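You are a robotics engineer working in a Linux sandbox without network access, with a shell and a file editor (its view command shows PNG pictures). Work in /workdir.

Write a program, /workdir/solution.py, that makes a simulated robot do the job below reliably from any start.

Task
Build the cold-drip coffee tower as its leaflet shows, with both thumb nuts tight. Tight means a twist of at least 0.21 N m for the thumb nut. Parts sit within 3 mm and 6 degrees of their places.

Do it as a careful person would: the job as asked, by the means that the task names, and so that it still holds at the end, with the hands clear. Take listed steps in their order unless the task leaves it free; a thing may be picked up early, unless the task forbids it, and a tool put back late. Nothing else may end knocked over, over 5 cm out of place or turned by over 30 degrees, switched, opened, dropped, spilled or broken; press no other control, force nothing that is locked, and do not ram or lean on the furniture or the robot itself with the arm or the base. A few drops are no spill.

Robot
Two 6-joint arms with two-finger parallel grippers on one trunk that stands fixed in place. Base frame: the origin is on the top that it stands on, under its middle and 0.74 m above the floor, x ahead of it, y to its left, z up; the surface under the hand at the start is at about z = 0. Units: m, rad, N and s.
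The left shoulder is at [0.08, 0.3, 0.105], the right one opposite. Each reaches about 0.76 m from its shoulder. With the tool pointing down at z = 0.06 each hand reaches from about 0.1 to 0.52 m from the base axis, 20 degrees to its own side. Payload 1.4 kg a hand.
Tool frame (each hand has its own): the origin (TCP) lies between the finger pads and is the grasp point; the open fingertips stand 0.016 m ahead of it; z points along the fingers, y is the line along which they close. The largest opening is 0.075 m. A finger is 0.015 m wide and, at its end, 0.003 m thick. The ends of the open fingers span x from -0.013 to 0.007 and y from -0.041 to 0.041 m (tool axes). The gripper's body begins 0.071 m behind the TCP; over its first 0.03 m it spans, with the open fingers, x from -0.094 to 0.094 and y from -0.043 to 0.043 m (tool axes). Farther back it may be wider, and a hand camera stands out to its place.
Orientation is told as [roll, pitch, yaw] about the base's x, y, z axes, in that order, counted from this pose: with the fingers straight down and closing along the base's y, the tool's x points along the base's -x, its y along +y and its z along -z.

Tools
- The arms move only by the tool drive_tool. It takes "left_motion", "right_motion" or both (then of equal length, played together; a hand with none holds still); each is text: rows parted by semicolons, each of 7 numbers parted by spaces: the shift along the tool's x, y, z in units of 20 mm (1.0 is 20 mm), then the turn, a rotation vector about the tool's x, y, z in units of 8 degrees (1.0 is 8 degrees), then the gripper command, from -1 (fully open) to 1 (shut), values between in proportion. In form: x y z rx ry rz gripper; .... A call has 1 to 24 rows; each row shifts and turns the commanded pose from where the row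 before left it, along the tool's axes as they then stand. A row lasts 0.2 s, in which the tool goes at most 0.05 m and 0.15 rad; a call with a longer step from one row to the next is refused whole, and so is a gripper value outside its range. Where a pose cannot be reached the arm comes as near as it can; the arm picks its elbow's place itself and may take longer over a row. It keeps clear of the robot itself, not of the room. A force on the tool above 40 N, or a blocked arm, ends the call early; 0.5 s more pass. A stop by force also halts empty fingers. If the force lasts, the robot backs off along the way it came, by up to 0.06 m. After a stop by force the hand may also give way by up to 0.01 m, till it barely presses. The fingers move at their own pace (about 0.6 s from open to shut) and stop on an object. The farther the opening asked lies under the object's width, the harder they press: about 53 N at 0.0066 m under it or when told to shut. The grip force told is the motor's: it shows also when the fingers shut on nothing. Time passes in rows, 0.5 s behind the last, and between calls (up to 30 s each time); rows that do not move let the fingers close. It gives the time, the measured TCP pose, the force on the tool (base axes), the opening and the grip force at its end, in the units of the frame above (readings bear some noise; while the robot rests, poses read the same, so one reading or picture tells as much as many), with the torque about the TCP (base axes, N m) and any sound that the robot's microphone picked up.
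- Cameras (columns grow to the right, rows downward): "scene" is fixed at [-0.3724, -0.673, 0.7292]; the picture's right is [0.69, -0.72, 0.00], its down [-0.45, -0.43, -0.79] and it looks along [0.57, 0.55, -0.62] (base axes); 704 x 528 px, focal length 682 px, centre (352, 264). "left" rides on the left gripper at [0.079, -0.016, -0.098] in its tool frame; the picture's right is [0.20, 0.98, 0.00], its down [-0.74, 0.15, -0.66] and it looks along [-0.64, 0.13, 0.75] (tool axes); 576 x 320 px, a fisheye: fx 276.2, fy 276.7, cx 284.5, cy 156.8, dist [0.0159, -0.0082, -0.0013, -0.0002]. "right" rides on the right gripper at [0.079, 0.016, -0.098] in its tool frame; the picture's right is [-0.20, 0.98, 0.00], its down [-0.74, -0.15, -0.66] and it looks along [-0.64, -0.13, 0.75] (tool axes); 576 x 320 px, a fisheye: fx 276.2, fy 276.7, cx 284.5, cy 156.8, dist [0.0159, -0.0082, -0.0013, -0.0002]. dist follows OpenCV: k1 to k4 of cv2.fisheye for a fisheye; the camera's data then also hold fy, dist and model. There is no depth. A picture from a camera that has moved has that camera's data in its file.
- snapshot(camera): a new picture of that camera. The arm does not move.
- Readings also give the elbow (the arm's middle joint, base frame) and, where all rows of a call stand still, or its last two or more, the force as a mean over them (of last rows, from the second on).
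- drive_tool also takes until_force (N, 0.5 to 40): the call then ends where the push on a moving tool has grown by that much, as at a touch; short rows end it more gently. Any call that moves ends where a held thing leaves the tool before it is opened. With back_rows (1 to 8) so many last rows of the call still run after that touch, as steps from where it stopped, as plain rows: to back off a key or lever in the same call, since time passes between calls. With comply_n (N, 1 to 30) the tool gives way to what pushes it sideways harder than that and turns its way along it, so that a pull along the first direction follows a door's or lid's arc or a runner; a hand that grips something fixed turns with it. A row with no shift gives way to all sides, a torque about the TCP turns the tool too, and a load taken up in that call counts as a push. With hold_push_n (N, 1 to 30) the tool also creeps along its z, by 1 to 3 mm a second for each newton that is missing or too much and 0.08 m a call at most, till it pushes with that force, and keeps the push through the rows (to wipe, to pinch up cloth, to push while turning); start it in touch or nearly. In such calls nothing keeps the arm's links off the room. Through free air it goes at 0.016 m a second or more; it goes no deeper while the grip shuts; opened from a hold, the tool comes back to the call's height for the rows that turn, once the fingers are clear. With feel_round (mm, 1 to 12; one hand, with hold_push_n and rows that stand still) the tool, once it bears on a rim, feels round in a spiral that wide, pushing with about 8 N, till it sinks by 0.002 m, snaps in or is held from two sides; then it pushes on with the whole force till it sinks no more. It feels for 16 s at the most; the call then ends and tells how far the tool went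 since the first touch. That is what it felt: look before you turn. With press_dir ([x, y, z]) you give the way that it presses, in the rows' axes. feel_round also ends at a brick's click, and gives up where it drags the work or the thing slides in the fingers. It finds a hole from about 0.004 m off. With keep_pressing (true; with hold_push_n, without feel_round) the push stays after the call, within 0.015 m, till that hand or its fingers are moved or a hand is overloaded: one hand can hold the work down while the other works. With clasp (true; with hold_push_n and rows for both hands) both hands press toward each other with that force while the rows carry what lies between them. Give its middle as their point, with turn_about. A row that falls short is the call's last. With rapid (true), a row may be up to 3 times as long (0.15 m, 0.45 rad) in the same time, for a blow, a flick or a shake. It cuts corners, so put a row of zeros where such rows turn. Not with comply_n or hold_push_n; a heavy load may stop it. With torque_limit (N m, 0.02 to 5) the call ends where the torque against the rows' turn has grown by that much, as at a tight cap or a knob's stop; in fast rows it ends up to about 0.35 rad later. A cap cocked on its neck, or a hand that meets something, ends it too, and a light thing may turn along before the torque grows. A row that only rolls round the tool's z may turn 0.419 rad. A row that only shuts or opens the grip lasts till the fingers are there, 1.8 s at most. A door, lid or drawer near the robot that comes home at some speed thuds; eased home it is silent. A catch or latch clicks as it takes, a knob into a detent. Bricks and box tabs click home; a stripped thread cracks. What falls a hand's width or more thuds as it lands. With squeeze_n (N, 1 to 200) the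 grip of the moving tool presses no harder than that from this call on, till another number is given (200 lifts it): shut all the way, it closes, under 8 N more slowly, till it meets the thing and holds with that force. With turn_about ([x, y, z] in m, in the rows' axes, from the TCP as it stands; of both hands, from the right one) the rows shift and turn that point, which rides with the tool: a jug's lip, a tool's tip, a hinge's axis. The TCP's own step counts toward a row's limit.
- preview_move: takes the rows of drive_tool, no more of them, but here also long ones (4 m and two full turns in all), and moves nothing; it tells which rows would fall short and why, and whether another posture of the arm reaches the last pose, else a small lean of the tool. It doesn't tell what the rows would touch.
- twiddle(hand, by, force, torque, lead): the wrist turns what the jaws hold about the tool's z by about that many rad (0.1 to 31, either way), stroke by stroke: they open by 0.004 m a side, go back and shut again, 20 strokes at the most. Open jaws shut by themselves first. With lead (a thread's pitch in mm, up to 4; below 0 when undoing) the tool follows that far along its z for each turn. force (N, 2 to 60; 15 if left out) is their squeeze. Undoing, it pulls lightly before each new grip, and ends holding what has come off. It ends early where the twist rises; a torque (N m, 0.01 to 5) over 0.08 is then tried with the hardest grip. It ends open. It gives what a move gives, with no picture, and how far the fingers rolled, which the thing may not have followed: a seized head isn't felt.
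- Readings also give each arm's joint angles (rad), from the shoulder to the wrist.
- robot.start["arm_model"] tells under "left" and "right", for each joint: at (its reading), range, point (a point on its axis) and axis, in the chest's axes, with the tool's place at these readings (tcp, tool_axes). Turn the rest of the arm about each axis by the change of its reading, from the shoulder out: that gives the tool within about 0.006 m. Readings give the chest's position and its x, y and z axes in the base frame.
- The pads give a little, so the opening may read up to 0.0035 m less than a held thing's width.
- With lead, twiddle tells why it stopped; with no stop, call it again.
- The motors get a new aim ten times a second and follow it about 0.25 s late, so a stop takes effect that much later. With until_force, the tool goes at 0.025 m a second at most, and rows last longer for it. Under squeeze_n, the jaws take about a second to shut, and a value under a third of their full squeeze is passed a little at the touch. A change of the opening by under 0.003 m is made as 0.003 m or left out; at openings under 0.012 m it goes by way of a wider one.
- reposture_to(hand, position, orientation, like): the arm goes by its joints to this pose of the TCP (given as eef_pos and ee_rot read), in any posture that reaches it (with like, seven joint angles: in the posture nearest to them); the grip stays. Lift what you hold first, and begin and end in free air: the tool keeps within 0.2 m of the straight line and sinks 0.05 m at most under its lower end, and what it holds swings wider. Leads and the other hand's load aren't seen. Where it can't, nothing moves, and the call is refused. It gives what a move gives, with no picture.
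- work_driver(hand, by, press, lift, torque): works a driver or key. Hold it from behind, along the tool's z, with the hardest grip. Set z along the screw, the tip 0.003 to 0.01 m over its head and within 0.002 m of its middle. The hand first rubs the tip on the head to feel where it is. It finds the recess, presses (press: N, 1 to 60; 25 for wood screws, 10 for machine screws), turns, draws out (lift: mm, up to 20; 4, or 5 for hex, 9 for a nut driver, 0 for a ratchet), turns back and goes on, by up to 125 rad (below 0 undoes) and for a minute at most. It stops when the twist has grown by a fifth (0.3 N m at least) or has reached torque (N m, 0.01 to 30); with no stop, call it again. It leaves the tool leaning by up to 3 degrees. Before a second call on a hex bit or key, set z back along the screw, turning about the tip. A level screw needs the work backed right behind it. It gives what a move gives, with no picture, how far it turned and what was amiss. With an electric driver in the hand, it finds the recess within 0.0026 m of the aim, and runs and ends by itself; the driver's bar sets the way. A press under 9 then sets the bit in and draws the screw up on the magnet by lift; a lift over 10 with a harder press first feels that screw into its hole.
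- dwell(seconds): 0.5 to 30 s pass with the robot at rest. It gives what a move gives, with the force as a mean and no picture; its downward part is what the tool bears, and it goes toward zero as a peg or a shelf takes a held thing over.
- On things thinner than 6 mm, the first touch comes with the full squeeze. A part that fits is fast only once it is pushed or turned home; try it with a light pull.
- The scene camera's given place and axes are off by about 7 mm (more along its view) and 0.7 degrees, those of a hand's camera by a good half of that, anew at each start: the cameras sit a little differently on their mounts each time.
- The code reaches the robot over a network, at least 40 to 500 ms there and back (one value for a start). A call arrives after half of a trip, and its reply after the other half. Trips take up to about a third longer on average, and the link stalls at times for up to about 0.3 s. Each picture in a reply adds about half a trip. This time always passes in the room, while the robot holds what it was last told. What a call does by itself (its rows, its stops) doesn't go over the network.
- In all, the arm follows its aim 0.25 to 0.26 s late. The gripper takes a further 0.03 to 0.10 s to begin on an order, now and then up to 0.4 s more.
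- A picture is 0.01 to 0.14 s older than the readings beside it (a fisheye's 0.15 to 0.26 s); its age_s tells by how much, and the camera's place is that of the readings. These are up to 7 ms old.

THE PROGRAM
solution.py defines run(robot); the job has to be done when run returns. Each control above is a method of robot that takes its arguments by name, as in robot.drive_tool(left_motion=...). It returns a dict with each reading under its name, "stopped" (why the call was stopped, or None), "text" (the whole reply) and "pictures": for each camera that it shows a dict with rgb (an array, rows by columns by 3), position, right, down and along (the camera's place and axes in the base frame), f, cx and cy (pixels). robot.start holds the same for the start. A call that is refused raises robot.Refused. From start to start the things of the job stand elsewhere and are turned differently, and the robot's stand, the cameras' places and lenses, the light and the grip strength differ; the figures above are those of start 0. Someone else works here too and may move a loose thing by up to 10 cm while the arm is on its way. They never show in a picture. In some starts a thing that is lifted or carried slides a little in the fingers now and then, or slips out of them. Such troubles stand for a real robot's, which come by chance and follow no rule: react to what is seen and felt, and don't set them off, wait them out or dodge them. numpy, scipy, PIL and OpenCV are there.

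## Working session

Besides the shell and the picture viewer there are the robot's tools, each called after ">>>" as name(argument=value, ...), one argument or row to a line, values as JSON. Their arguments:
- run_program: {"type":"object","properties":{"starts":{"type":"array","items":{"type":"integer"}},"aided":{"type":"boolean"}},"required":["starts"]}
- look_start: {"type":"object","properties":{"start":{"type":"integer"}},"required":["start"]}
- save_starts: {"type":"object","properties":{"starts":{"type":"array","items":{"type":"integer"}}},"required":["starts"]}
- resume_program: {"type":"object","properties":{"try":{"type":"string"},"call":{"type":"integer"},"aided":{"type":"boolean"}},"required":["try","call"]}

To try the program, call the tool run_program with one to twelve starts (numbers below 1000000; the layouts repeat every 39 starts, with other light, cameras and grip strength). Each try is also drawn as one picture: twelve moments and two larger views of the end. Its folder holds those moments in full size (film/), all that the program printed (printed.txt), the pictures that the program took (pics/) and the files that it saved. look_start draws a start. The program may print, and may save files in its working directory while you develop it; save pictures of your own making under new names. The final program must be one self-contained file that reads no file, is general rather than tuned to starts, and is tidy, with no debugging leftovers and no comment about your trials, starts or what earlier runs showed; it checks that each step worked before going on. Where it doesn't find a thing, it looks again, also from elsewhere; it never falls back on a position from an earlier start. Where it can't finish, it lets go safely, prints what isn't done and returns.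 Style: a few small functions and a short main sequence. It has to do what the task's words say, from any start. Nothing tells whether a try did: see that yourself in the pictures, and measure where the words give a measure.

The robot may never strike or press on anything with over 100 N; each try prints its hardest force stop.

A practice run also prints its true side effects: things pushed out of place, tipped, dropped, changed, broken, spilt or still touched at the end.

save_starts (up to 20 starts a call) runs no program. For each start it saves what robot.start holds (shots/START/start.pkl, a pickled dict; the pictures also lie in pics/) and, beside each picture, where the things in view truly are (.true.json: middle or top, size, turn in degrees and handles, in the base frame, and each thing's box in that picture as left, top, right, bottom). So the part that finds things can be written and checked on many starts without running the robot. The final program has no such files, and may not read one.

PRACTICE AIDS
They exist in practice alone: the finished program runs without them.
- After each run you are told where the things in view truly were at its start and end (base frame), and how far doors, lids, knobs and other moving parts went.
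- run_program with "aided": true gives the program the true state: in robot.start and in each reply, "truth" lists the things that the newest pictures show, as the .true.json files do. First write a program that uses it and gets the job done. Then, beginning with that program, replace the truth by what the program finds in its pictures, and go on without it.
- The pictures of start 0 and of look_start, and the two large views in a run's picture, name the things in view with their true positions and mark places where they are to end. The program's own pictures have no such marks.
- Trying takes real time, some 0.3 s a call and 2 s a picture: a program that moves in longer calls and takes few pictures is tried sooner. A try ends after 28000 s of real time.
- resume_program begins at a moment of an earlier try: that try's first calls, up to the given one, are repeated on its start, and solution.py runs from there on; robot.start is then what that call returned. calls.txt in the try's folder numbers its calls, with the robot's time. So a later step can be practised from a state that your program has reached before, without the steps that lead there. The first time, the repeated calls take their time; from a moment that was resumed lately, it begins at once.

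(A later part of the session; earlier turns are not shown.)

```bash
cd /workdir; cat src/e_fit.py src/f_rig.py
```

```text
# ---------------------------------------------------------------- fitting outlines

class Outline:
    """The edges that things should show in a view, and the edges found near them."""

    def __init__(self, view, things, scene):
        self.view = view
        eye, scene = view.pose[:3, 3], things + [each for each in scene if each not in things] + view.limbs
        lines = []
        for number, thing in enumerate(things):
            pose = view.pose_of(thing)
            gap = max(norm(pose[:3, 3] - eye), .1) * GAPS.get(thing.kind, .012)
            parts = [line for solid in thing.solids for line in solid.edges(carry(inv(pose), eye[None])[0], gap)]
            points, ways = map(np.vstack, zip(*parts))
            lines.append(np.c_[carry(pose, points), ways @ pose[:3, :3].T, np.full(len(points), number)])
        lines = np.vstack(lines)
        lines = lines[view.inside(view.pixels(lines[:, :3]))]
        self.points, self.owner = lines[:, :3], lines[:, 6].astype(int)
        self.pixels = view.pixels(self.points)
        self.normals = unit(view.pixels(self.points + 1e-5 * lines[:, 3:6]) - self.pixels)[:, ::-1] * [1, -1]
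        own, self.colours = self.sides(scene, .2)
        self.expected = np.where(own, self.colours, -1)
        self.keep(own.any(1) & (self.colours[:, 0] != self.colours[:, 1]) & (self.colours.max(1) < len(TINTS)))
        self.keep((self.sides(scene, 1.8)[1] == self.colours).all(1))
        slope = np.stack([((view.pixels(self.points + step) - self.pixels) * self.normals).sum(1)
                          for step in 1e-5 * np.eye(3)], 1) / 1e-5
        self.slope = np.c_[slope, np.cross(self.points, slope)]

    def keep(self, chosen):
        for name, values in vars(self).items():
            if isinstance(values, np.ndarray):
                setattr(self, name, values[chosen])

    def across(self, offsets):
        return self.pixels[:, None] + np.reshape(offsets, (-1, 1)) * self.normals[:, None]

    def sides(self, scene, offset):
        """On either side of each edge point: whether its own thing shows there, and the colour."""
        rays = self.view.rays(self.across([-offset, offset]).reshape(-1, 2))
        _, owner, colour = self.view.cast(scene, rays)
        return owner.reshape(-1, 2) == self.owner[:, None], colour.reshape(-1, 2)

    def search(self, reach):
        """Sets the offsets and strengths of the likeliest edges within reach pixels of each point."""
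        offsets = np.arange(-reach - 3, reach + 3.1)
        spots = np.float32(self.across(offsets))
        profile = np.stack([ndimage.map_coordinates(plane, spots.T[::-1], order=1, mode='nearest').T
                            for plane in self.view.image.transpose(2, 0, 1)], -1)
        change = norm(profile[:, 2:] - profile[:, :-2], axis=-1)
        before, here, after = change[:, 1:-3], change[:, 2:-2], change[:, 3:-1]
        profile **= 1 / GAMMA
        contrast = ((profile[:, 4:-2] - profile[:, 2:-4]) ** 2).sum(-1)
        strength = (here > before) * (here >= after) * contrast / (contrast + 12 ** 2) * self.view.inside(spots[:, 3:-3])
        found = offsets[3:-3] + (after - before) / np.maximum(4 * here - 2 * (before + after), 1e-6)
        likely, rows = materials(profile), np.arange(len(profile))
        ends = likely[:, 1:-5], likely[:, 5:-1]
        for side in 0, 1:
            inner, outer = [end[rows, :, self.expected[:, side]] for end in (ends[side], ends[1 - side])]
            agrees = np.clip(1.5 * (inner - outer) + .3 * inner + .03, 0, 1)
            strength *= np.where(self.expected[:, side, None] >= 0, agrees, 1)
        best = np.argsort(-strength * np.exp(-(offsets[3:-3] / reach) ** 2), axis=1)[:, :4]
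        self.found, self.strength = np.take_along_axis(found, best, 1), np.take_along_axis(strength, best, 1)


GAPS = {'board': .04, 'nut': .006, 'leaflet': .04}


def fit(views, things, scene, arms, covariance, seen=None, rounds=3, noise=1.):
    """Moves the things, and the arms' errors, so that the outlines of those seen meet their edges in the views.

    The state holds the errors of each arm, then a small step of each thing. Gives its new covariance
    and, for each thing seen, how many of its edge points were in view and which part of them was found.
    """
    size, seen = len(SPREAD), seen or things
    errors, poses = [arm.errors for arm in arms], [thing.local for thing in things]
    state, prior, doubt = np.zeros(len(covariance)), inv(covariance), covariance
    for turn in range(rounds):
        slopes, outlines = [], []
        for view in views:
            motion = np.zeros((len(seen), 6, len(state)))
            for number, thing in enumerate(seen):
                motion[number, :, size * len(arms) + 6 * things.index(thing):][:, :6] = adjoint(view.pose_of(thing))
                if thing.holder in arms:
                    motion[number, :, size * arms.index(thing.holder):][:, :MOUNT.start] = view.tool(thing.holder)[1]
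                elif thing.holder in things:
                    motion[number, :, size * len(arms) + 6 * things.index(thing.holder):][:, :6] = adjoint(thing.holder.pose)
            if view.arm in arms:
                motion[:, :, size * arms.index(view.arm):][:, :, :size] -= view.locate()
            outline = Outline(view, seen, scene)
            slope = np.zeros((len(outline.owner), len(state)))
            for number in np.unique(outline.owner):
                slope[outline.owner == number] = outline.slope[outline.owner == number] @ motion[number]
            outline.doubt = np.minimum(np.sqrt((slope @ doubt * slope).sum(1)), 12) * (1 if turn == 0 else 2) + .3 * (rounds - turn)
            outline.search(int(4 + 2.2 * outline.doubt.max(initial=0)))
            slopes.append(slope)
            outlines.append(outline)
        slope, start = np.vstack(slopes), state
        found, strength, widths, owner = [np.concatenate([getattr(outline, name) for outline in outlines])
                                          for name in ('found', 'strength', 'doubt', 'owner')]
        for cooling in 1, 1, .7, .5, .35, .2, .1, 0, 0:
            width = np.hypot(.7, widths * cooling)[:, None]
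            share = strength * np.exp(-((found - (slope @ (state - start))[:, None]) / width) ** 2 / 2)
            trust = share.sum(1) / (share.sum(1) + .15)
            target = (share * found).sum(1) / (share.sum(1) + 1e-12) + slope @ start
            weighted = slope.T * trust / (noise ** 2 + (widths * cooling) ** 2)
            doubt = inv(prior + weighted @ slope)
            state = doubt @ (weighted @ target)
        for arm, old, step in zip(arms, errors, state[:size * len(arms)].reshape(-1, size)):
            arm.errors = old + step
            arm.correct()
        for thing, old, step in zip(things, poses, state[size * len(arms):].reshape(-1, 6)):
            thing.local = old @ nudge(step)
    counts = np.bincount(owner, minlength=len(seen))
    support = np.bincount(owner, trust, len(seen)) / np.maximum(counts, 1)
    return (doubt + doubt.T) / 2, dict(zip(seen, zip(counts, support)))


# ---------------------------------------------------------------- the robot

# Joint angles of the left arm, mirrored for the right, from which the cameras cover the table.
SURVEY = np.array([
    [0, -.09, 1.25, 1.36, 0, 0], [-.6, -.3, 1.45, 1.35, -.1, -.8], [-.73, -.66, 1.79, 1.21, -.36, -1.61],
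    [-.09, -.31, 1.66, 1.24, .46, -1.9], [.55, -.85, 1.98, 1.3, .57, -1.9], [1.18, -.52, 1.82, 1.4, .63, -1.9],
    [.7, -.23, 1.48, 1.47, .83, -1.9], [.7, -.45, 1.5, 1.4, .35, .1], [1.03, -.25, 1.47, 1.21, .2, 1.9],
    [.15, .11, 1.41, 1.47, -.77, 1.78], [-.06, -.61, 1.83, 1.27, -.7, 1.86], [-.89, -.71, 1.95, 1.43, -.69, 1.9],
    [-.99, -.33, 1.66, 1.47, -.61, 1.9], [-.47, -.27, 1.45, 1.35, -.07, .97]])
PARK = np.array([1.1, -.45, 1.5, 1.3, 0, 0])


def mirrored(arm, q):
    return q * [arm.side, 1, 1, 1, arm.side, arm.side]


class Rig:
    """The robot and what it knows of the things around it."""

    def __init__(self, robot):
        self.robot, self.rng = robot, np.random.default_rng(0)
        self.arms = [Arm(name, robot.start) for name in SIDES]
        self.things, self.support, self.covariance = [], {}, np.diag(np.tile(SPREAD, 2) ** 2)
        self.fixed = [Thing('table', shift()), Thing('mast', spin(1, -.2))]

    def other(self, arm):
        return self.arms[arm is self.arms[0]]

    def one(self, kind):
        return next(thing for thing in self.things if thing.kind == kind)

    def call(self, control, **arguments):
        reply = getattr(self.robot, control)(**arguments)
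        for number, arm in enumerate(self.arms):
            before = arm.reading
            arm.read(reply)
            keep, wobble = np.exp(-norm(arm.reading - before) / .25), number * len(SPREAD) + np.r_[WOBBLE]
            self.covariance[wobble] *= keep
            self.covariance[:, wobble] *= keep
            self.covariance[wobble, wobble] += (1 - keep ** 2) * SPREAD[WOBBLE] ** 2
            arm.errors[WOBBLE] *= keep
            arm.correct()
        return reply

    # ---- moving

    def drive(self, aims, **options):
        """Plays commands, given for each arm that moves."""
        length = max(map(len, aims.values()))
        for i in range(0, length, 24):
            rows = {arm.name + '_motion': arm.rows((list(each) + [each[-1]] * (length - len(each)))[i:i + 24])
                    for arm, each in aims.items()}
            reply = self.call('drive_tool', **rows, **options)
            if reply['stopped'] or any('out of reach' in key for key in reply):
                for arm in aims:
                    self.relax(arm)
                raise Stopped(reply['stopped'] or 'a pose was out of reach')

    def relax(self, arm):
        """Makes the place where an arm stands its command."""
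        q = np.clip(arm.reading, LOW + .005, HIGH - .005)
        pose = frames(arm.plan, q)[-1] @ DOWN
        arm.aim = q
        self.call('reposture_to', hand=arm.name, position=pose[:3, 3].tolist(),
                  orientation=Rotation.from_matrix(pose[:3, :3]).as_euler('xyz').tolist())

    def follow(self, arm, *paths, pace=1., free=True, **options):
        """Takes an arm along dense joint paths, one after the other."""
        if not np.isfinite(np.vstack(paths)).all():
            raise Trouble('a pose is out of reach')
        path = np.vstack([paced(each, pace) for each in paths])
        self.drive({arm: arm.aims([*path, path[-1]])}, **options)
        if free:
            arm.learn(abs(path[-1] - path[max(-6, -len(path))]) > .01, .3)

    def slide(self, arm, goal, **options):
        self.follow(arm, straight(arm, arm.pose, goal), **options)

    def creep(self, arm, goal, points, tolerance):
        """Brings an arm the last millimetres to a tool pose, judged at some points, reversing few joints."""
        target = solve(arm.stand, goal)
        weights = [np.c_[np.eye(3), np.cross(point, np.eye(3))] * [[1], [1], [.4]] / len(points) ** .5 for point in points]
        effect = np.vstack(weights + [.04 * np.eye(6)[3:]]) @ twists(arm.stand, target)
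        levers, stuck = norm(effect, axis=0), np.zeros(6, bool)
        for _ in range(4):
            miss = effect @ (target - arm.q)
            if not norm(miss) > tolerance:
                break
            options = []
            for flips in np.ndindex(*[2] * 6):
                way = np.where(arm.way < 0, -1, 1) * (1 - 2 * np.array(flips))
                step, rest = nnls(np.vstack([effect * way, np.diag(.15 * levers)]), np.r_[miss, np.zeros(6)])
                options.append((np.hypot(rest, .0015 * norm(levers * flips)), step * way))
            step = min(options, key=lambda option: option[0])[1]
            step[abs(step) * levers < .05 * MM] = 0
            way, before = np.sign(step), arm.reading
            turned = np.where(way < 0, *arm.drag(arm.q)) - .002 * way
            lead = np.where(way * arm.way < 0, turned, arm.aim - arm.reading + .0015 * way * stuck)
            lead = np.clip(lead, *arm.drag(arm.q) + [[-.012], [.012]])
            arm.way = np.where(way, way, arm.way)
            self.drive({arm: [arm.command(arm.q + step, lead)] * 2})
            moved = (arm.reading - before) * way
            stuck = moved < .3 * abs(step)
            arm.learn(moved > .0012, .6)

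    def space(self, arm, openings=None, more=()):
        things = [thing for thing in self.things if thing is not arm.held]
        load = [carry(arm.held.local, arm.held.points)] if arm.held else []
        things += self.fixed[1:] + self.other(arm).things() + list(more)
        return Space(arm, things, [arm.width] if openings is None else openings, load)

    def travel(self, arm, goal, opening=None):
        """Takes an arm to joint angles by a clear way; the fingers move only where they have room."""
        if opening and abs(opening - arm.opening) > MM:
            here, there = self.space(arm, np.linspace(arm.width, opening, 4))(np.array([arm.q, goal]))
            if here < .003:
                self.travel(arm, goal if there > .003 else mirrored(arm, PARK))
            self.grip(arm, opening)
        if abs(goal - arm.q).max() > .04:
            corners = route(self.space(arm), arm.q, goal, self.rng)
            self.follow(arm, *map(between, corners, corners[1:]))

    def grip(self, arm, opening, **options):
        arm.opening = opening
        self.drive({arm: [arm.aim]}, **options)

    # ---- seeing

    def snap(self, arm):
        return View(arm, self.robot.snapshot(camera=arm.name)['pictures'][arm.name], self.arms)

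    def survey(self):
        """Raises both hands and takes pictures from all round."""
        views = []
        for q in [None, *SURVEY]:
            goals = {arm: arm.q - [0, 0, .65, 0, 0, 0] if q is None else mirrored(arm, q) for arm in self.arms}
            paths = {arm: paced(between(arm.q, goal)) for arm, goal in goals.items()}
            self.drive({arm: arm.aims([*path, path[-1]]) for arm, path in paths.items()})
            for arm in self.arms:
                arm.opening = SHUT
                if q is not None:
                    views.append(self.snap(arm))
        return views

    def doubt(self, thing, spread, frame=None, fresh=False):
        """Adds doubt about a thing's pose, in the axes of a frame given in its own; fresh forgets the old."""
        if thing not in self.things:
            self.things.append(thing)
            self.covariance = block_diag(self.covariance, np.zeros((6, 6)))
        own = 2 * len(SPREAD) + 6 * self.things.index(thing) + np.arange(6)
        if fresh:
            self.covariance[own] = self.covariance[:, own] = 0
        root = (np.eye(6) if frame is None else adjoint(frame)) * np.multiply(spread, [MM] * 3 + [DEG] * 3)
        self.covariance[np.ix_(own, own)] += root @ root.T + 1e-12 * np.eye(6)

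    def absorb(self, views, rounds=4):
        """Brings the arms' errors and all poses up to date with some pictures."""
        self.covariance, self.support = fit(views, self.things, self.things + self.fixed, self.arms, self.covariance,
                                            rounds=rounds, noise=2.)

    def look(self, *arms):
        for thing in self.things:
            self.doubt(thing, (.1, .1, .03, .02, .02, .05))
        self.views = [self.snap(arm) for arm in arms]
        self.absorb(self.views)
```

```bash
cd /workdir; cat src/g_find.py src/h_plan.py src/i_work.py
```

```text
# ---------------------------------------------------------------- finding things

FIXTURES = ('board', 'leaflet')
# How a loose thing may rest: the tilts of its axis, and whether that tilt is free to change.
ATTITUDES = [([0], 0), ([.2, .4, .8], 1), ([np.pi / 2], 0), ([np.pi], 0)]


class Votes:
    """For each cell of the space over the table, the share of the views that show each material there."""
    LOW, HIGH = np.array([0, -.7, -.016]), np.array([.68, .76, .104])

    def __init__(self, views, known, cell):
        self.cell, self.shape = cell, ((self.HIGH - self.LOW) / cell).round().astype(int)
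        self.cells = np.indices(self.shape).reshape(3, -1).T * cell + self.LOW
        shares, self.counts = np.zeros((len(self.cells), len(TINTS)), np.uint16), np.zeros(len(self.cells), np.float32)
        coarse = np.mgrid[2:320:4, 2:576:4][::-1].reshape(2, -1).T
        for view in views:
            depth = np.where(view.inside(coarse), view.cast(known + view.limbs, view.rays(coarse))[0], 0)
            depth = ndimage.minimum_filter(depth.reshape(80, 144), 3)
            column, row = view.pixels(self.cells).round().astype(int).T
            seen = np.flatnonzero((column >= 0) & (column < 576) & (row >= 0) & (row < 320))
            seen = seen[norm(self.cells[seen] - view.pose[:3, 3], axis=1) < depth[row[seen] // 4, column[seen] // 4]]
            shares[seen] += view.materials[row[seen], column[seen]]
            self.counts[seen] += 1
        self.shares = shares / (255 * self.counts[:, None] + np.float32(128))

    def mismatch(self, poses, points, colours, expected):
        """How little the votes around each pose follow those that a thing would get: 0 fully, 1 not at all."""
        cells = np.clip(((carry(poses, points) - self.LOW) / self.cell + .5).astype(int), 0, self.shape - 1)
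        shares = self.shares[np.ravel_multi_index(np.moveaxis(cells, -1, 0), self.shape), colours]
        pattern = (expected - expected.mean()) / expected.std()
        return 1 - shares @ pattern / len(pattern) / np.hypot(shares.std(-1), .1)


@lru_cache(None)
def template(kind):
    """Points in and around a thing, counted from its middle, each with a colour and the votes that it would get."""
    thing, rng = Thing(kind, shift()), np.random.default_rng(0)
    points = thing.points[rng.integers(len(thing.points), size=9000)]
    points = points + rng.normal(0, {'board': (.06, .06, .004), 'leaflet': .04, 'base': .02}.get(kind, .012), points.shape)
    points = points[(points[:, 2] > -.012) & (points[:, 2] < .09)]
    shares = np.zeros((len(points), len(COLOURS) + 1))
    for heading, tilt in zip(np.arange(24) * 2.4, np.linspace(.3, 1.1, 24)):
        for_each = pointing(np.sin(heading) if kind == 'leaflet' else heading, tilt)[:3, 2]
        eye = thing.middle - for_each * (3 if kind == 'board' else .4)
        shares[np.arange(len(points)), thing.meet(eye, unit(points - eye))[1]] += 1 / 24
    weights = shares[:, :len(TINTS)].mean(0)
    colours = rng.choice(len(TINTS), len(points), p=unit(weights ** .35 * (weights > .08 * weights.max())) ** 2)
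    expected = shares[np.arange(len(points)), colours]
    chosen = rng.choice(len(points), 500, replace=False, p=unit(.3 + abs(expected - .4)) ** 2)
    return points[chosen] - thing.middle, colours[chosen], expected[chosen]


def distinct(poses, costs, count, gap):
    """The numbers of the cheapest poses that differ from each other in place or in the way they point."""
    marks, order, chosen = np.c_[poses[:, :3, 3] / gap, poses[:, :3, 2] * 2], np.argsort(costs), []
    while len(order) and len(chosen) < count:
        chosen.append(order[0])
        order = order[norm(marks[order] - marks[order[0]], axis=1) > 1]
    return chosen


def guesses(votes, kind, tilts, free, rng):
    """The likeliest poses of a kind of thing in one attitude, found by climbing from random ones."""
    thing, (points, colours, expected) = Thing(kind, shift()), template(kind)
    count, size, main = 6000, norm(points, axis=1).mean(), np.bincount(colours, expected).argmax()
    seeds = votes.cells[(votes.shares[:, main] > .35) & (votes.counts > 1)]
    if not len(seeds):
        return []
    yaws, rolls = rng.uniform(-np.pi, np.pi, (2, count)) * (.02 if kind in FIXTURES else 1)
    poses = shift(*seeds[rng.integers(len(seeds), size=count)].T) @ spin(2, yaws) @ spin(1, rng.choice(tilts, count)) @ spin(2, rolls)
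    poses = poses @ shift(*-rng.choice(points[(colours == main) & (expected > .6)], count).T)
    lowest = carry(poses, thing.points[::1 + len(thing.points) // 80] - thing.middle)[..., 2].min(1)
    poses[:, 2, 3] += rng.choice([0] if kind in FIXTURES else [0, .01, .01, .035], count) - lowest
    costs = votes.mismatch(poses, points[:200], colours[:200], expected[:200])
    for keep, rounds, reach in (200, 14, .3), (50, 25, .15), (20, 40, .06):
        poses = poses[distinct(poses, costs, keep, .3 * size)]
        costs = votes.mismatch(poses, points, colours, expected)
        for _ in range(rounds):
            steps = rng.normal(0, reach, (len(poses), 6)) * (rng.random((len(poses), 6)) < .5)
            tried = nudge(steps * ([size, size, 0, 0, 0, .3] if kind in FIXTURES else [size, size, .02, free, free, 1]))
            tried[:, :3, :3], tried[:, :3, 3] = tried[:, :3, :3] @ poses[:, :3, :3], tried[:, :3, 3] + poses[:, :3, 3]
            new = votes.mismatch(tried, points, colours, expected)
            poses[new < costs], costs = tried[new < costs], np.minimum(new, costs)
    return [(costs[i], poses[i] @ shift(*-thing.middle)) for i in distinct(poses, costs, 8, .5 * size)]


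def showing(views, thing):
    """The nearest views that have a thing in the picture."""
    views = [view for view in views if view.inside(view.pixels(carry(view.pose_of(thing), thing.points[::9]))).mean() > .3]
    return sorted(views, key=lambda view: norm(view.pose[:3, 3] - thing.centre))[:10]


def explained(views, thing, scene):
    """By how much area, on average over the views, a thing makes the pictures look more as they do."""
    gains = [0]
    for view in views:
        spots = view.pixels(carry(view.pose_of(thing), thing.points))
        low, high = np.maximum(spots.min(0), 0).astype(int), np.minimum(spots.max(0) + 1, [576, 320]).astype(int)
        stride = 1 + int(np.prod(np.maximum(high - low, 0)) ** .5 / 50)
        pixels = np.mgrid[low[0]:high[0]:stride, low[1]:high[1]:stride].reshape(2, -1).T
        rays = view.rays(pixels)
        (reach, _, colour), (behind, _, usual) = view.cast([thing], rays), view.cast(scene + view.limbs, rays)
        shown = (reach < behind + .002) & view.inside(pixels)
        likely = np.c_[view.materials[pixels[shown, 1], pixels[shown, 0]] / 255, np.full(shown.sum(), .2)]
        rows = np.arange(len(likely))
        gains.append((likely[rows, colour[shown]] - likely[rows, usual[shown]]) @ (reach[shown] * stride / view.focal[0]) ** 2)
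    return sum(gains) / max(len(views), 1)


def settle(views, thing, scene, spread):
    """Fits a thing alone to some views; gives the part of its edges that was found."""
    root = adjoint(shift(*thing.middle)) * np.multiply(spread, [MM] * 3 + [DEG] * 3)
    count, support = fit(views, [thing], scene, [], root @ root.T, rounds=4, noise=2.)[1][thing] if views else (0, 0)
    return support * count / (count + 20)


# ---------------------------------------------------------------- planning

# The leaflet's steps. In mm on the base: where a part goes, the height at which it rests, the height at
# which it begins to fit closely, and how far it may slide home by itself; then the part that centres it.
Step = namedtuple('Step', 'kind x seat rim drop within')
STEPS = [Step('carafe', 0, 25, 28, 0, None),
         Step('tube', -75, 25, 219, 45, None), Step('tube', 75, 25, 219, 45, None),
         Step('shelf', 0, 105, 219, 30, None),
         Step('grounds', 0, 99, 115, 0, None), Step('strainer', 0, 119.5, 153, 12, 'grounds'),
         Step('tube', -75, 115, 219, 20, None), Step('tube', 75, 115, 219, 20, None),
         Step('shelf', 0, 195, 219, 0, None),
         Step('nut', -75, 216, 219, 0, None), Step('nut', 75, 216, 219, 0, None),
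         Step('flask', 0, 184.5, 194.5, 0, None), Step('lid', 0, 256, 263, 0, 'flask')]
# How round parts are held, in mm: their width, the point of the fingers that meets their axis, and its heights.
HOLDS = {'carafe': (58, 0, (36, 50)), 'tube': (18, 6, (65, 71)), 'grounds': (52, 0, (36, 44)),
         'strainer': (43.4, 7, (37, 42)), 'flask': (58, 0, (48, 62)), 'lid': (18, 9, (24, 27)),
         'nut': (27.6, 10, (10, 11.5, 13))}
UP = np.array([0, 0, 1.])


def grasps(kind):
    """Tool poses in a part's own frame, with their costs, for each width between the fingers."""
    if kind == 'shelf':
        arms = [(x, 0, heading) for x in (46, 57) for heading in (0, np.pi)]
        ring = [(28.7 * np.cos(a), 28.7 * np.sin(a), a + side * np.pi / 2) for a in np.arange(50, 131, 10) * DEG for side in (-1, 1)]
        sets = [(28, 10, (10, 12), arms, 0), (16, 10, (10, 12), ring, 1)]
    else:
        sets = [(*HOLDS[kind], [(0, 0, 0)], 0)]
    for width, depth, heights, spots, cost in sets:
        options = [(shift(x * MM, y * MM, z * MM) @ pointing(heading, tilt * DEG) @ shift(MM, 0, -depth * MM),
                    cost + (z - heights[0]) / heights[0] * 3 + (tilt / 70) ** 2)
                   for x, y, heading in spots for z in heights for tilt in range(-100, 101, 5)]
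        yield width * MM, *map(np.array, zip(*options))


def turns(kind, gap=10):
    """The turns about its axis that leave a part as it is."""
    return spin(2, np.arange(0, 360, 180 if kind == 'shelf' else gap) * DEG)


def spread(width):
    """The opening that clears a part."""
    return min(OPEN, width + (.013 if width < .017 else .02))


def backed(poses, distance):
    """Tool poses drawn back and up."""
    return shift(*np.moveaxis(distance * unit(UP - poses[..., :3, 2]), -1, 0)) @ poses


def tighter(space, poses, ease):
    """Lowers the ease of each way, which is 0 where it is blocked, to what these tool poses on it leave."""
    ease, open_ = ease.copy(), ease > 0
    q = solve(space.arm.stand, poses[open_])
    ease[open_] = np.minimum(ease[open_], np.maximum(np.minimum(space(q) / .003, (space.arm.slack(q) - .035) / .08), 0))
    return ease


def strain(ease):
    return np.where(ease > 0, 3 * np.exp(-ease), np.inf)


def pick_costs(space, tools):
    """What it costs to come to each tool pose, and to lift a part from there."""
    ease = np.full(tools.shape[:-2], 9.)
    for poses in tools, backed(tools, .02), backed(tools, .05), shift(z=.035) @ tools:
        ease = tighter(space, poses, ease)
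    return strain(ease)


def put_costs(space, tools, axis, step):
    """What it costs to lower a part along an axis to each tool pose, and how far above it to let go."""
    ease, best, drop = np.full(tools.shape[:-2], 9.), np.full(tools.shape[:-2], np.inf), np.zeros(tools.shape[:-2])
    top = step.rim - step.seat + 20
    for height in np.r_[np.linspace(top, step.drop, 2 + int(top / 35))[:-1], np.linspace(step.drop, 0, 1 + step.drop // 6)]:
        poses = shift(*axis * height * MM) @ tools
        ease = tighter(space, poses, ease)
        if height <= step.drop:
            cost = strain(tighter(space, backed(poses, .045), tighter(space, backed(poses, .02), ease))) + height / 12
            best, drop = np.minimum(best, cost), np.where(cost < best, height * MM, drop)
    return best, drop


def seat(rig, step):
    """The pose in which a step's part rests in the tower."""
    base = rig.one('base')
    x, y = rig.one(step.within).local[:2, 3] if step.within else (step.x * MM, 0)
    return base.pose @ shift(x, y, step.seat * MM)


def lone_space(rig, arm, *openings, skip=None):
    """The room of an empty hand while the other arm is parked."""
    other = rig.other(arm)
    things = [thing for thing in rig.things if thing not in (arm.held, skip)]
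    return Space(arm, things + rig.fixed[1:] + other.things(mirrored(other, PARK), SHUT), openings)


Grasp = namedtuple('Grasp', 'cost arm thing pose width')


def choose_grasp(rig, things, step):
    """The cheapest way to take one of the things such that it can be put in the step's place."""
    options, place = [Grasp(np.inf, *[None] * 4)], seat(rig, step)
    for arm in rig.arms:
        for width, poses, costs in grasps(step.kind):
            space, turned = lone_space(rig, arm, spread(width)), turns(step.kind)[:, None] @ poses
            costs = costs + put_costs(lone_space(rig, arm, width, spread(width)), place @ turned, place[:3, 2], step)[0].min(0)
            turned, costs = turned[:, costs < np.inf], costs[costs < np.inf]
            for thing in things if len(costs) else ():
                total = costs + pick_costs(space, thing.pose @ turned)
                best = np.unravel_index(total.argmin(), total.shape)
                options.append(Grasp(total[best], arm, thing, turned[best], width))
    return min(options, key=lambda option: option.cost)


def vantage(rig, arm, points, keep_clear=(), across=None):
    """Joint angles from which an arm's camera has a good view of some points, best at right angles to a line."""
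    count, rng, middle = 6000, rig.rng, np.mean(points, 0)
    sight = unit(np.c_[rng.uniform(-.8, .8, count), rng.uniform(-.35, .1, count), np.ones(count)])
    reach = rng.uniform(.12, .32, count)
    tools = shift(*middle) @ pointing(rng.uniform(-2.6, 2.6, count), rng.uniform(-.9, 1.1, count)) @ spin(0, rng.normal(0, .25, count))
    tools = tools @ shift(*-carry(arm.camera, sight * reach[:, None]).T)
    q, cameras = solve(arm.stand, tools), tools @ arm.camera
    seen, lines = carry(inv(cameras), np.array(points)), unit(middle - cameras[:, :3, 3])
    cost = reach / .06 + ((lines[:, 2] + .35) / .3) ** 2 + np.nan_to_num(abs(q - arm.q).max(1))
    cost += 0 if across is None else 4 * (unit(lines[:, :2]) @ unit(across[:2])) ** 2
    cost += 3 * (abs(seen[..., :2]) > seen[..., 2:] * [1.2, .5]).any(-1).sum(1)
    order = [i for i in np.argsort(cost + 99 * (arm.slack(q) < .06))[:500]]
    order = np.array(order)[rig.space(arm, more=keep_clear)(q[order]) > .012][:60]
    screens = [thing for thing in rig.things if thing.kind not in ('board', 'leaflet')] + rig.other(arm).things()
    for i in order:
        eye, own = cameras[i, :3, 3], Thing('hand', tools[i], hand(arm.side, 4))
        rays = np.vstack([point + np.outer(np.linspace(.03, norm(eye - point) - .025, 30), unit(eye - point)) for point in points])
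        gaps = np.min([thing.distance(rays) for thing in screens + [own]], 0).reshape(len(points), -1).min(1)
        cost[i] += 5 * np.clip(1 - gaps / .008, 0, 1).sum()
    if not len(order):
        raise Trouble('no place to look from')
    return q[order[cost[order].argmin()]]


# ---------------------------------------------------------------- taking and putting

# Doubts in mm and degrees: of a part in the fingers, in the tool's axes, and of the tower after a touch.
GRIPPED, SLIPPED, JOGGED = (1.5, .3, 1.5, .5, 2, .5), (1.5, .1, 1.5, .2, 2, .2), (1.5, 1.5, .2, .4, .4, .8)


def park(rig, arm):
    rig.travel(arm, mirrored(arm, PARK), SHUT)


def take(rig, grasp):
    """Grips a part, lifts it and measures how it sits in the fingers."""
    _, arm, thing, pose, width = grasp
    park(rig, rig.other(arm))
    rig.travel(arm, solve(arm.stand, backed(thing.pose @ pose, .05)), spread(width))
    for distance, tolerance in (.04, .002), (0, .001):
        rig.look(arm)
        goal = backed(thing.pose @ pose, distance)
        rig.slide(arm, goal, pace=.6)
        rig.creep(arm, goal, [goal[:3, 3]], tolerance)
    rig.look(arm)
    rig.grip(arm, 0)
    if abs(arm.width + .001 - width) > .004:
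        raise Trouble('the %s is not between the fingers' % thing.kind)
    off = step_of(inv(arm.pose) @ thing.pose @ pose) * [1, 0, 1, 0, 1, 0]
    arm.held, thing.holder, thing.local = thing, arm, nudge(off) @ inv(pose)
    rig.doubt(thing, GRIPPED, inv(thing.local), fresh=True)
    rig.slide(arm, shift(z=.035) @ arm.pose, pace=.6, free=False)
    rig.look(arm)


def fitting(step):
    """The points of a part, in its own frame, that have to meet the tower exactly."""
    return np.array([[-.075, 0, 0], [.075, 0, 0]] if step.kind == 'shelf' else [[0, 0, .01 * (step.kind == 'flask')]])


def insert(rig, arm, step, turn, drop):
    """Lines the held part up over its place, with the other camera watching, and lowers it."""
    thing, watcher, base = arm.held, rig.other(arm), rig.one('base')
    rim = (step.rim - step.seat) * MM

    def part(height):
        return seat(rig, step) @ shift(z=height) @ turn

    def tool(height):
        return part(height) @ inv(thing.local)

    def look():
        rig.doubt(thing, SLIPPED, inv(thing.local))
        rig.look(arm, watcher)

    rig.travel(arm, solve(arm.stand, tool(rim + .02)))
    sweep = [tool(rim + .02), tool(rim), tool((rim + drop) / 2), tool(drop), backed(tool(drop), .045)]
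    sweep = [each for q in solve(arm.stand, np.array(sweep)) if np.isfinite(q).all() for each in arm.things(q, OPEN)]
    points = carry(part(rim), fitting(step))
    rig.travel(watcher, vantage(rig, watcher, points, sweep, arm.pose[:3, 2]))
    entry = max(rim - .011, drop)
    for attempt in range(5):
        look()
        rig.slide(arm, tool(rim + .005), pace=.5)
        for tolerance in .001, .0007:
            rig.creep(arm, tool(rim + .003), carry(part(rim + .003), fitting(step)), tolerance)
            rig.look(arm, watcher)
        rig.slide(arm, tool(entry - .001), pace=.3, free=False)
        rig.doubt(base, JOGGED)
        look()
        if carry(inv(seat(rig, step)) @ thing.pose, fitting(step))[:, 2].max() - fitting(step)[0, 2] < (rim + entry) / 2:
            break
        rig.slide(arm, tool(rim + .012), pace=.5, free=False)
        rig.doubt(base, JOGGED)
    else:
        raise Trouble('the %s does not go in' % step.kind)
    if entry > drop:
        rig.slide(arm, tool(drop), pace=.8, free=False)
        rig.doubt(base, JOGGED)
        look()


def release(rig, arm, width, holder=None, pose=None):
    """Opens the fingers, draws them back and looks how the part stands."""
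    thing = arm.held
    pose = thing.pose if pose is None else pose
    rig.grip(arm, spread(width))
    arm.held, thing.holder, thing.local = None, holder, inv(holder.pose) @ pose if holder else pose
    rig.doubt(thing, (1.2, 1.2, 1.5, 1.5, 1.5, .5), fresh=True)
    rig.doubt(rig.one('base'), JOGGED)
    rig.slide(arm, backed(arm.pose, .045), pace=.7, free=False)
    rig.look(*rig.arms)


def put(rig, arm, step, width):
    thing, place, spins = arm.held, seat(rig, step), turns(step.kind)
    costs, drops = put_costs(lone_space(rig, arm, width, spread(width)), place @ spins @ inv(thing.local), place[:3, 2], step)
    if costs.min() == np.inf:
        raise Trouble('the %s cannot be put in as it is held' % step.kind)
    insert(rig, arm, step, spins[costs.argmin()], drops[costs.argmin()])
    release(rig, arm, width, rig.one('base'), seat(rig, step) @ spins[costs.argmin()])


def mount(rig, step):
    loose = [thing for thing in rig.things if thing.kind == step.kind and not thing.holder]
    grasp = choose_grasp(rig, loose, step)
    if grasp.cost == np.inf:
        raise Trouble('no way to take the %s' % step.kind)
    take(rig, grasp)
    put(rig, grasp.arm, step, grasp.width)
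```

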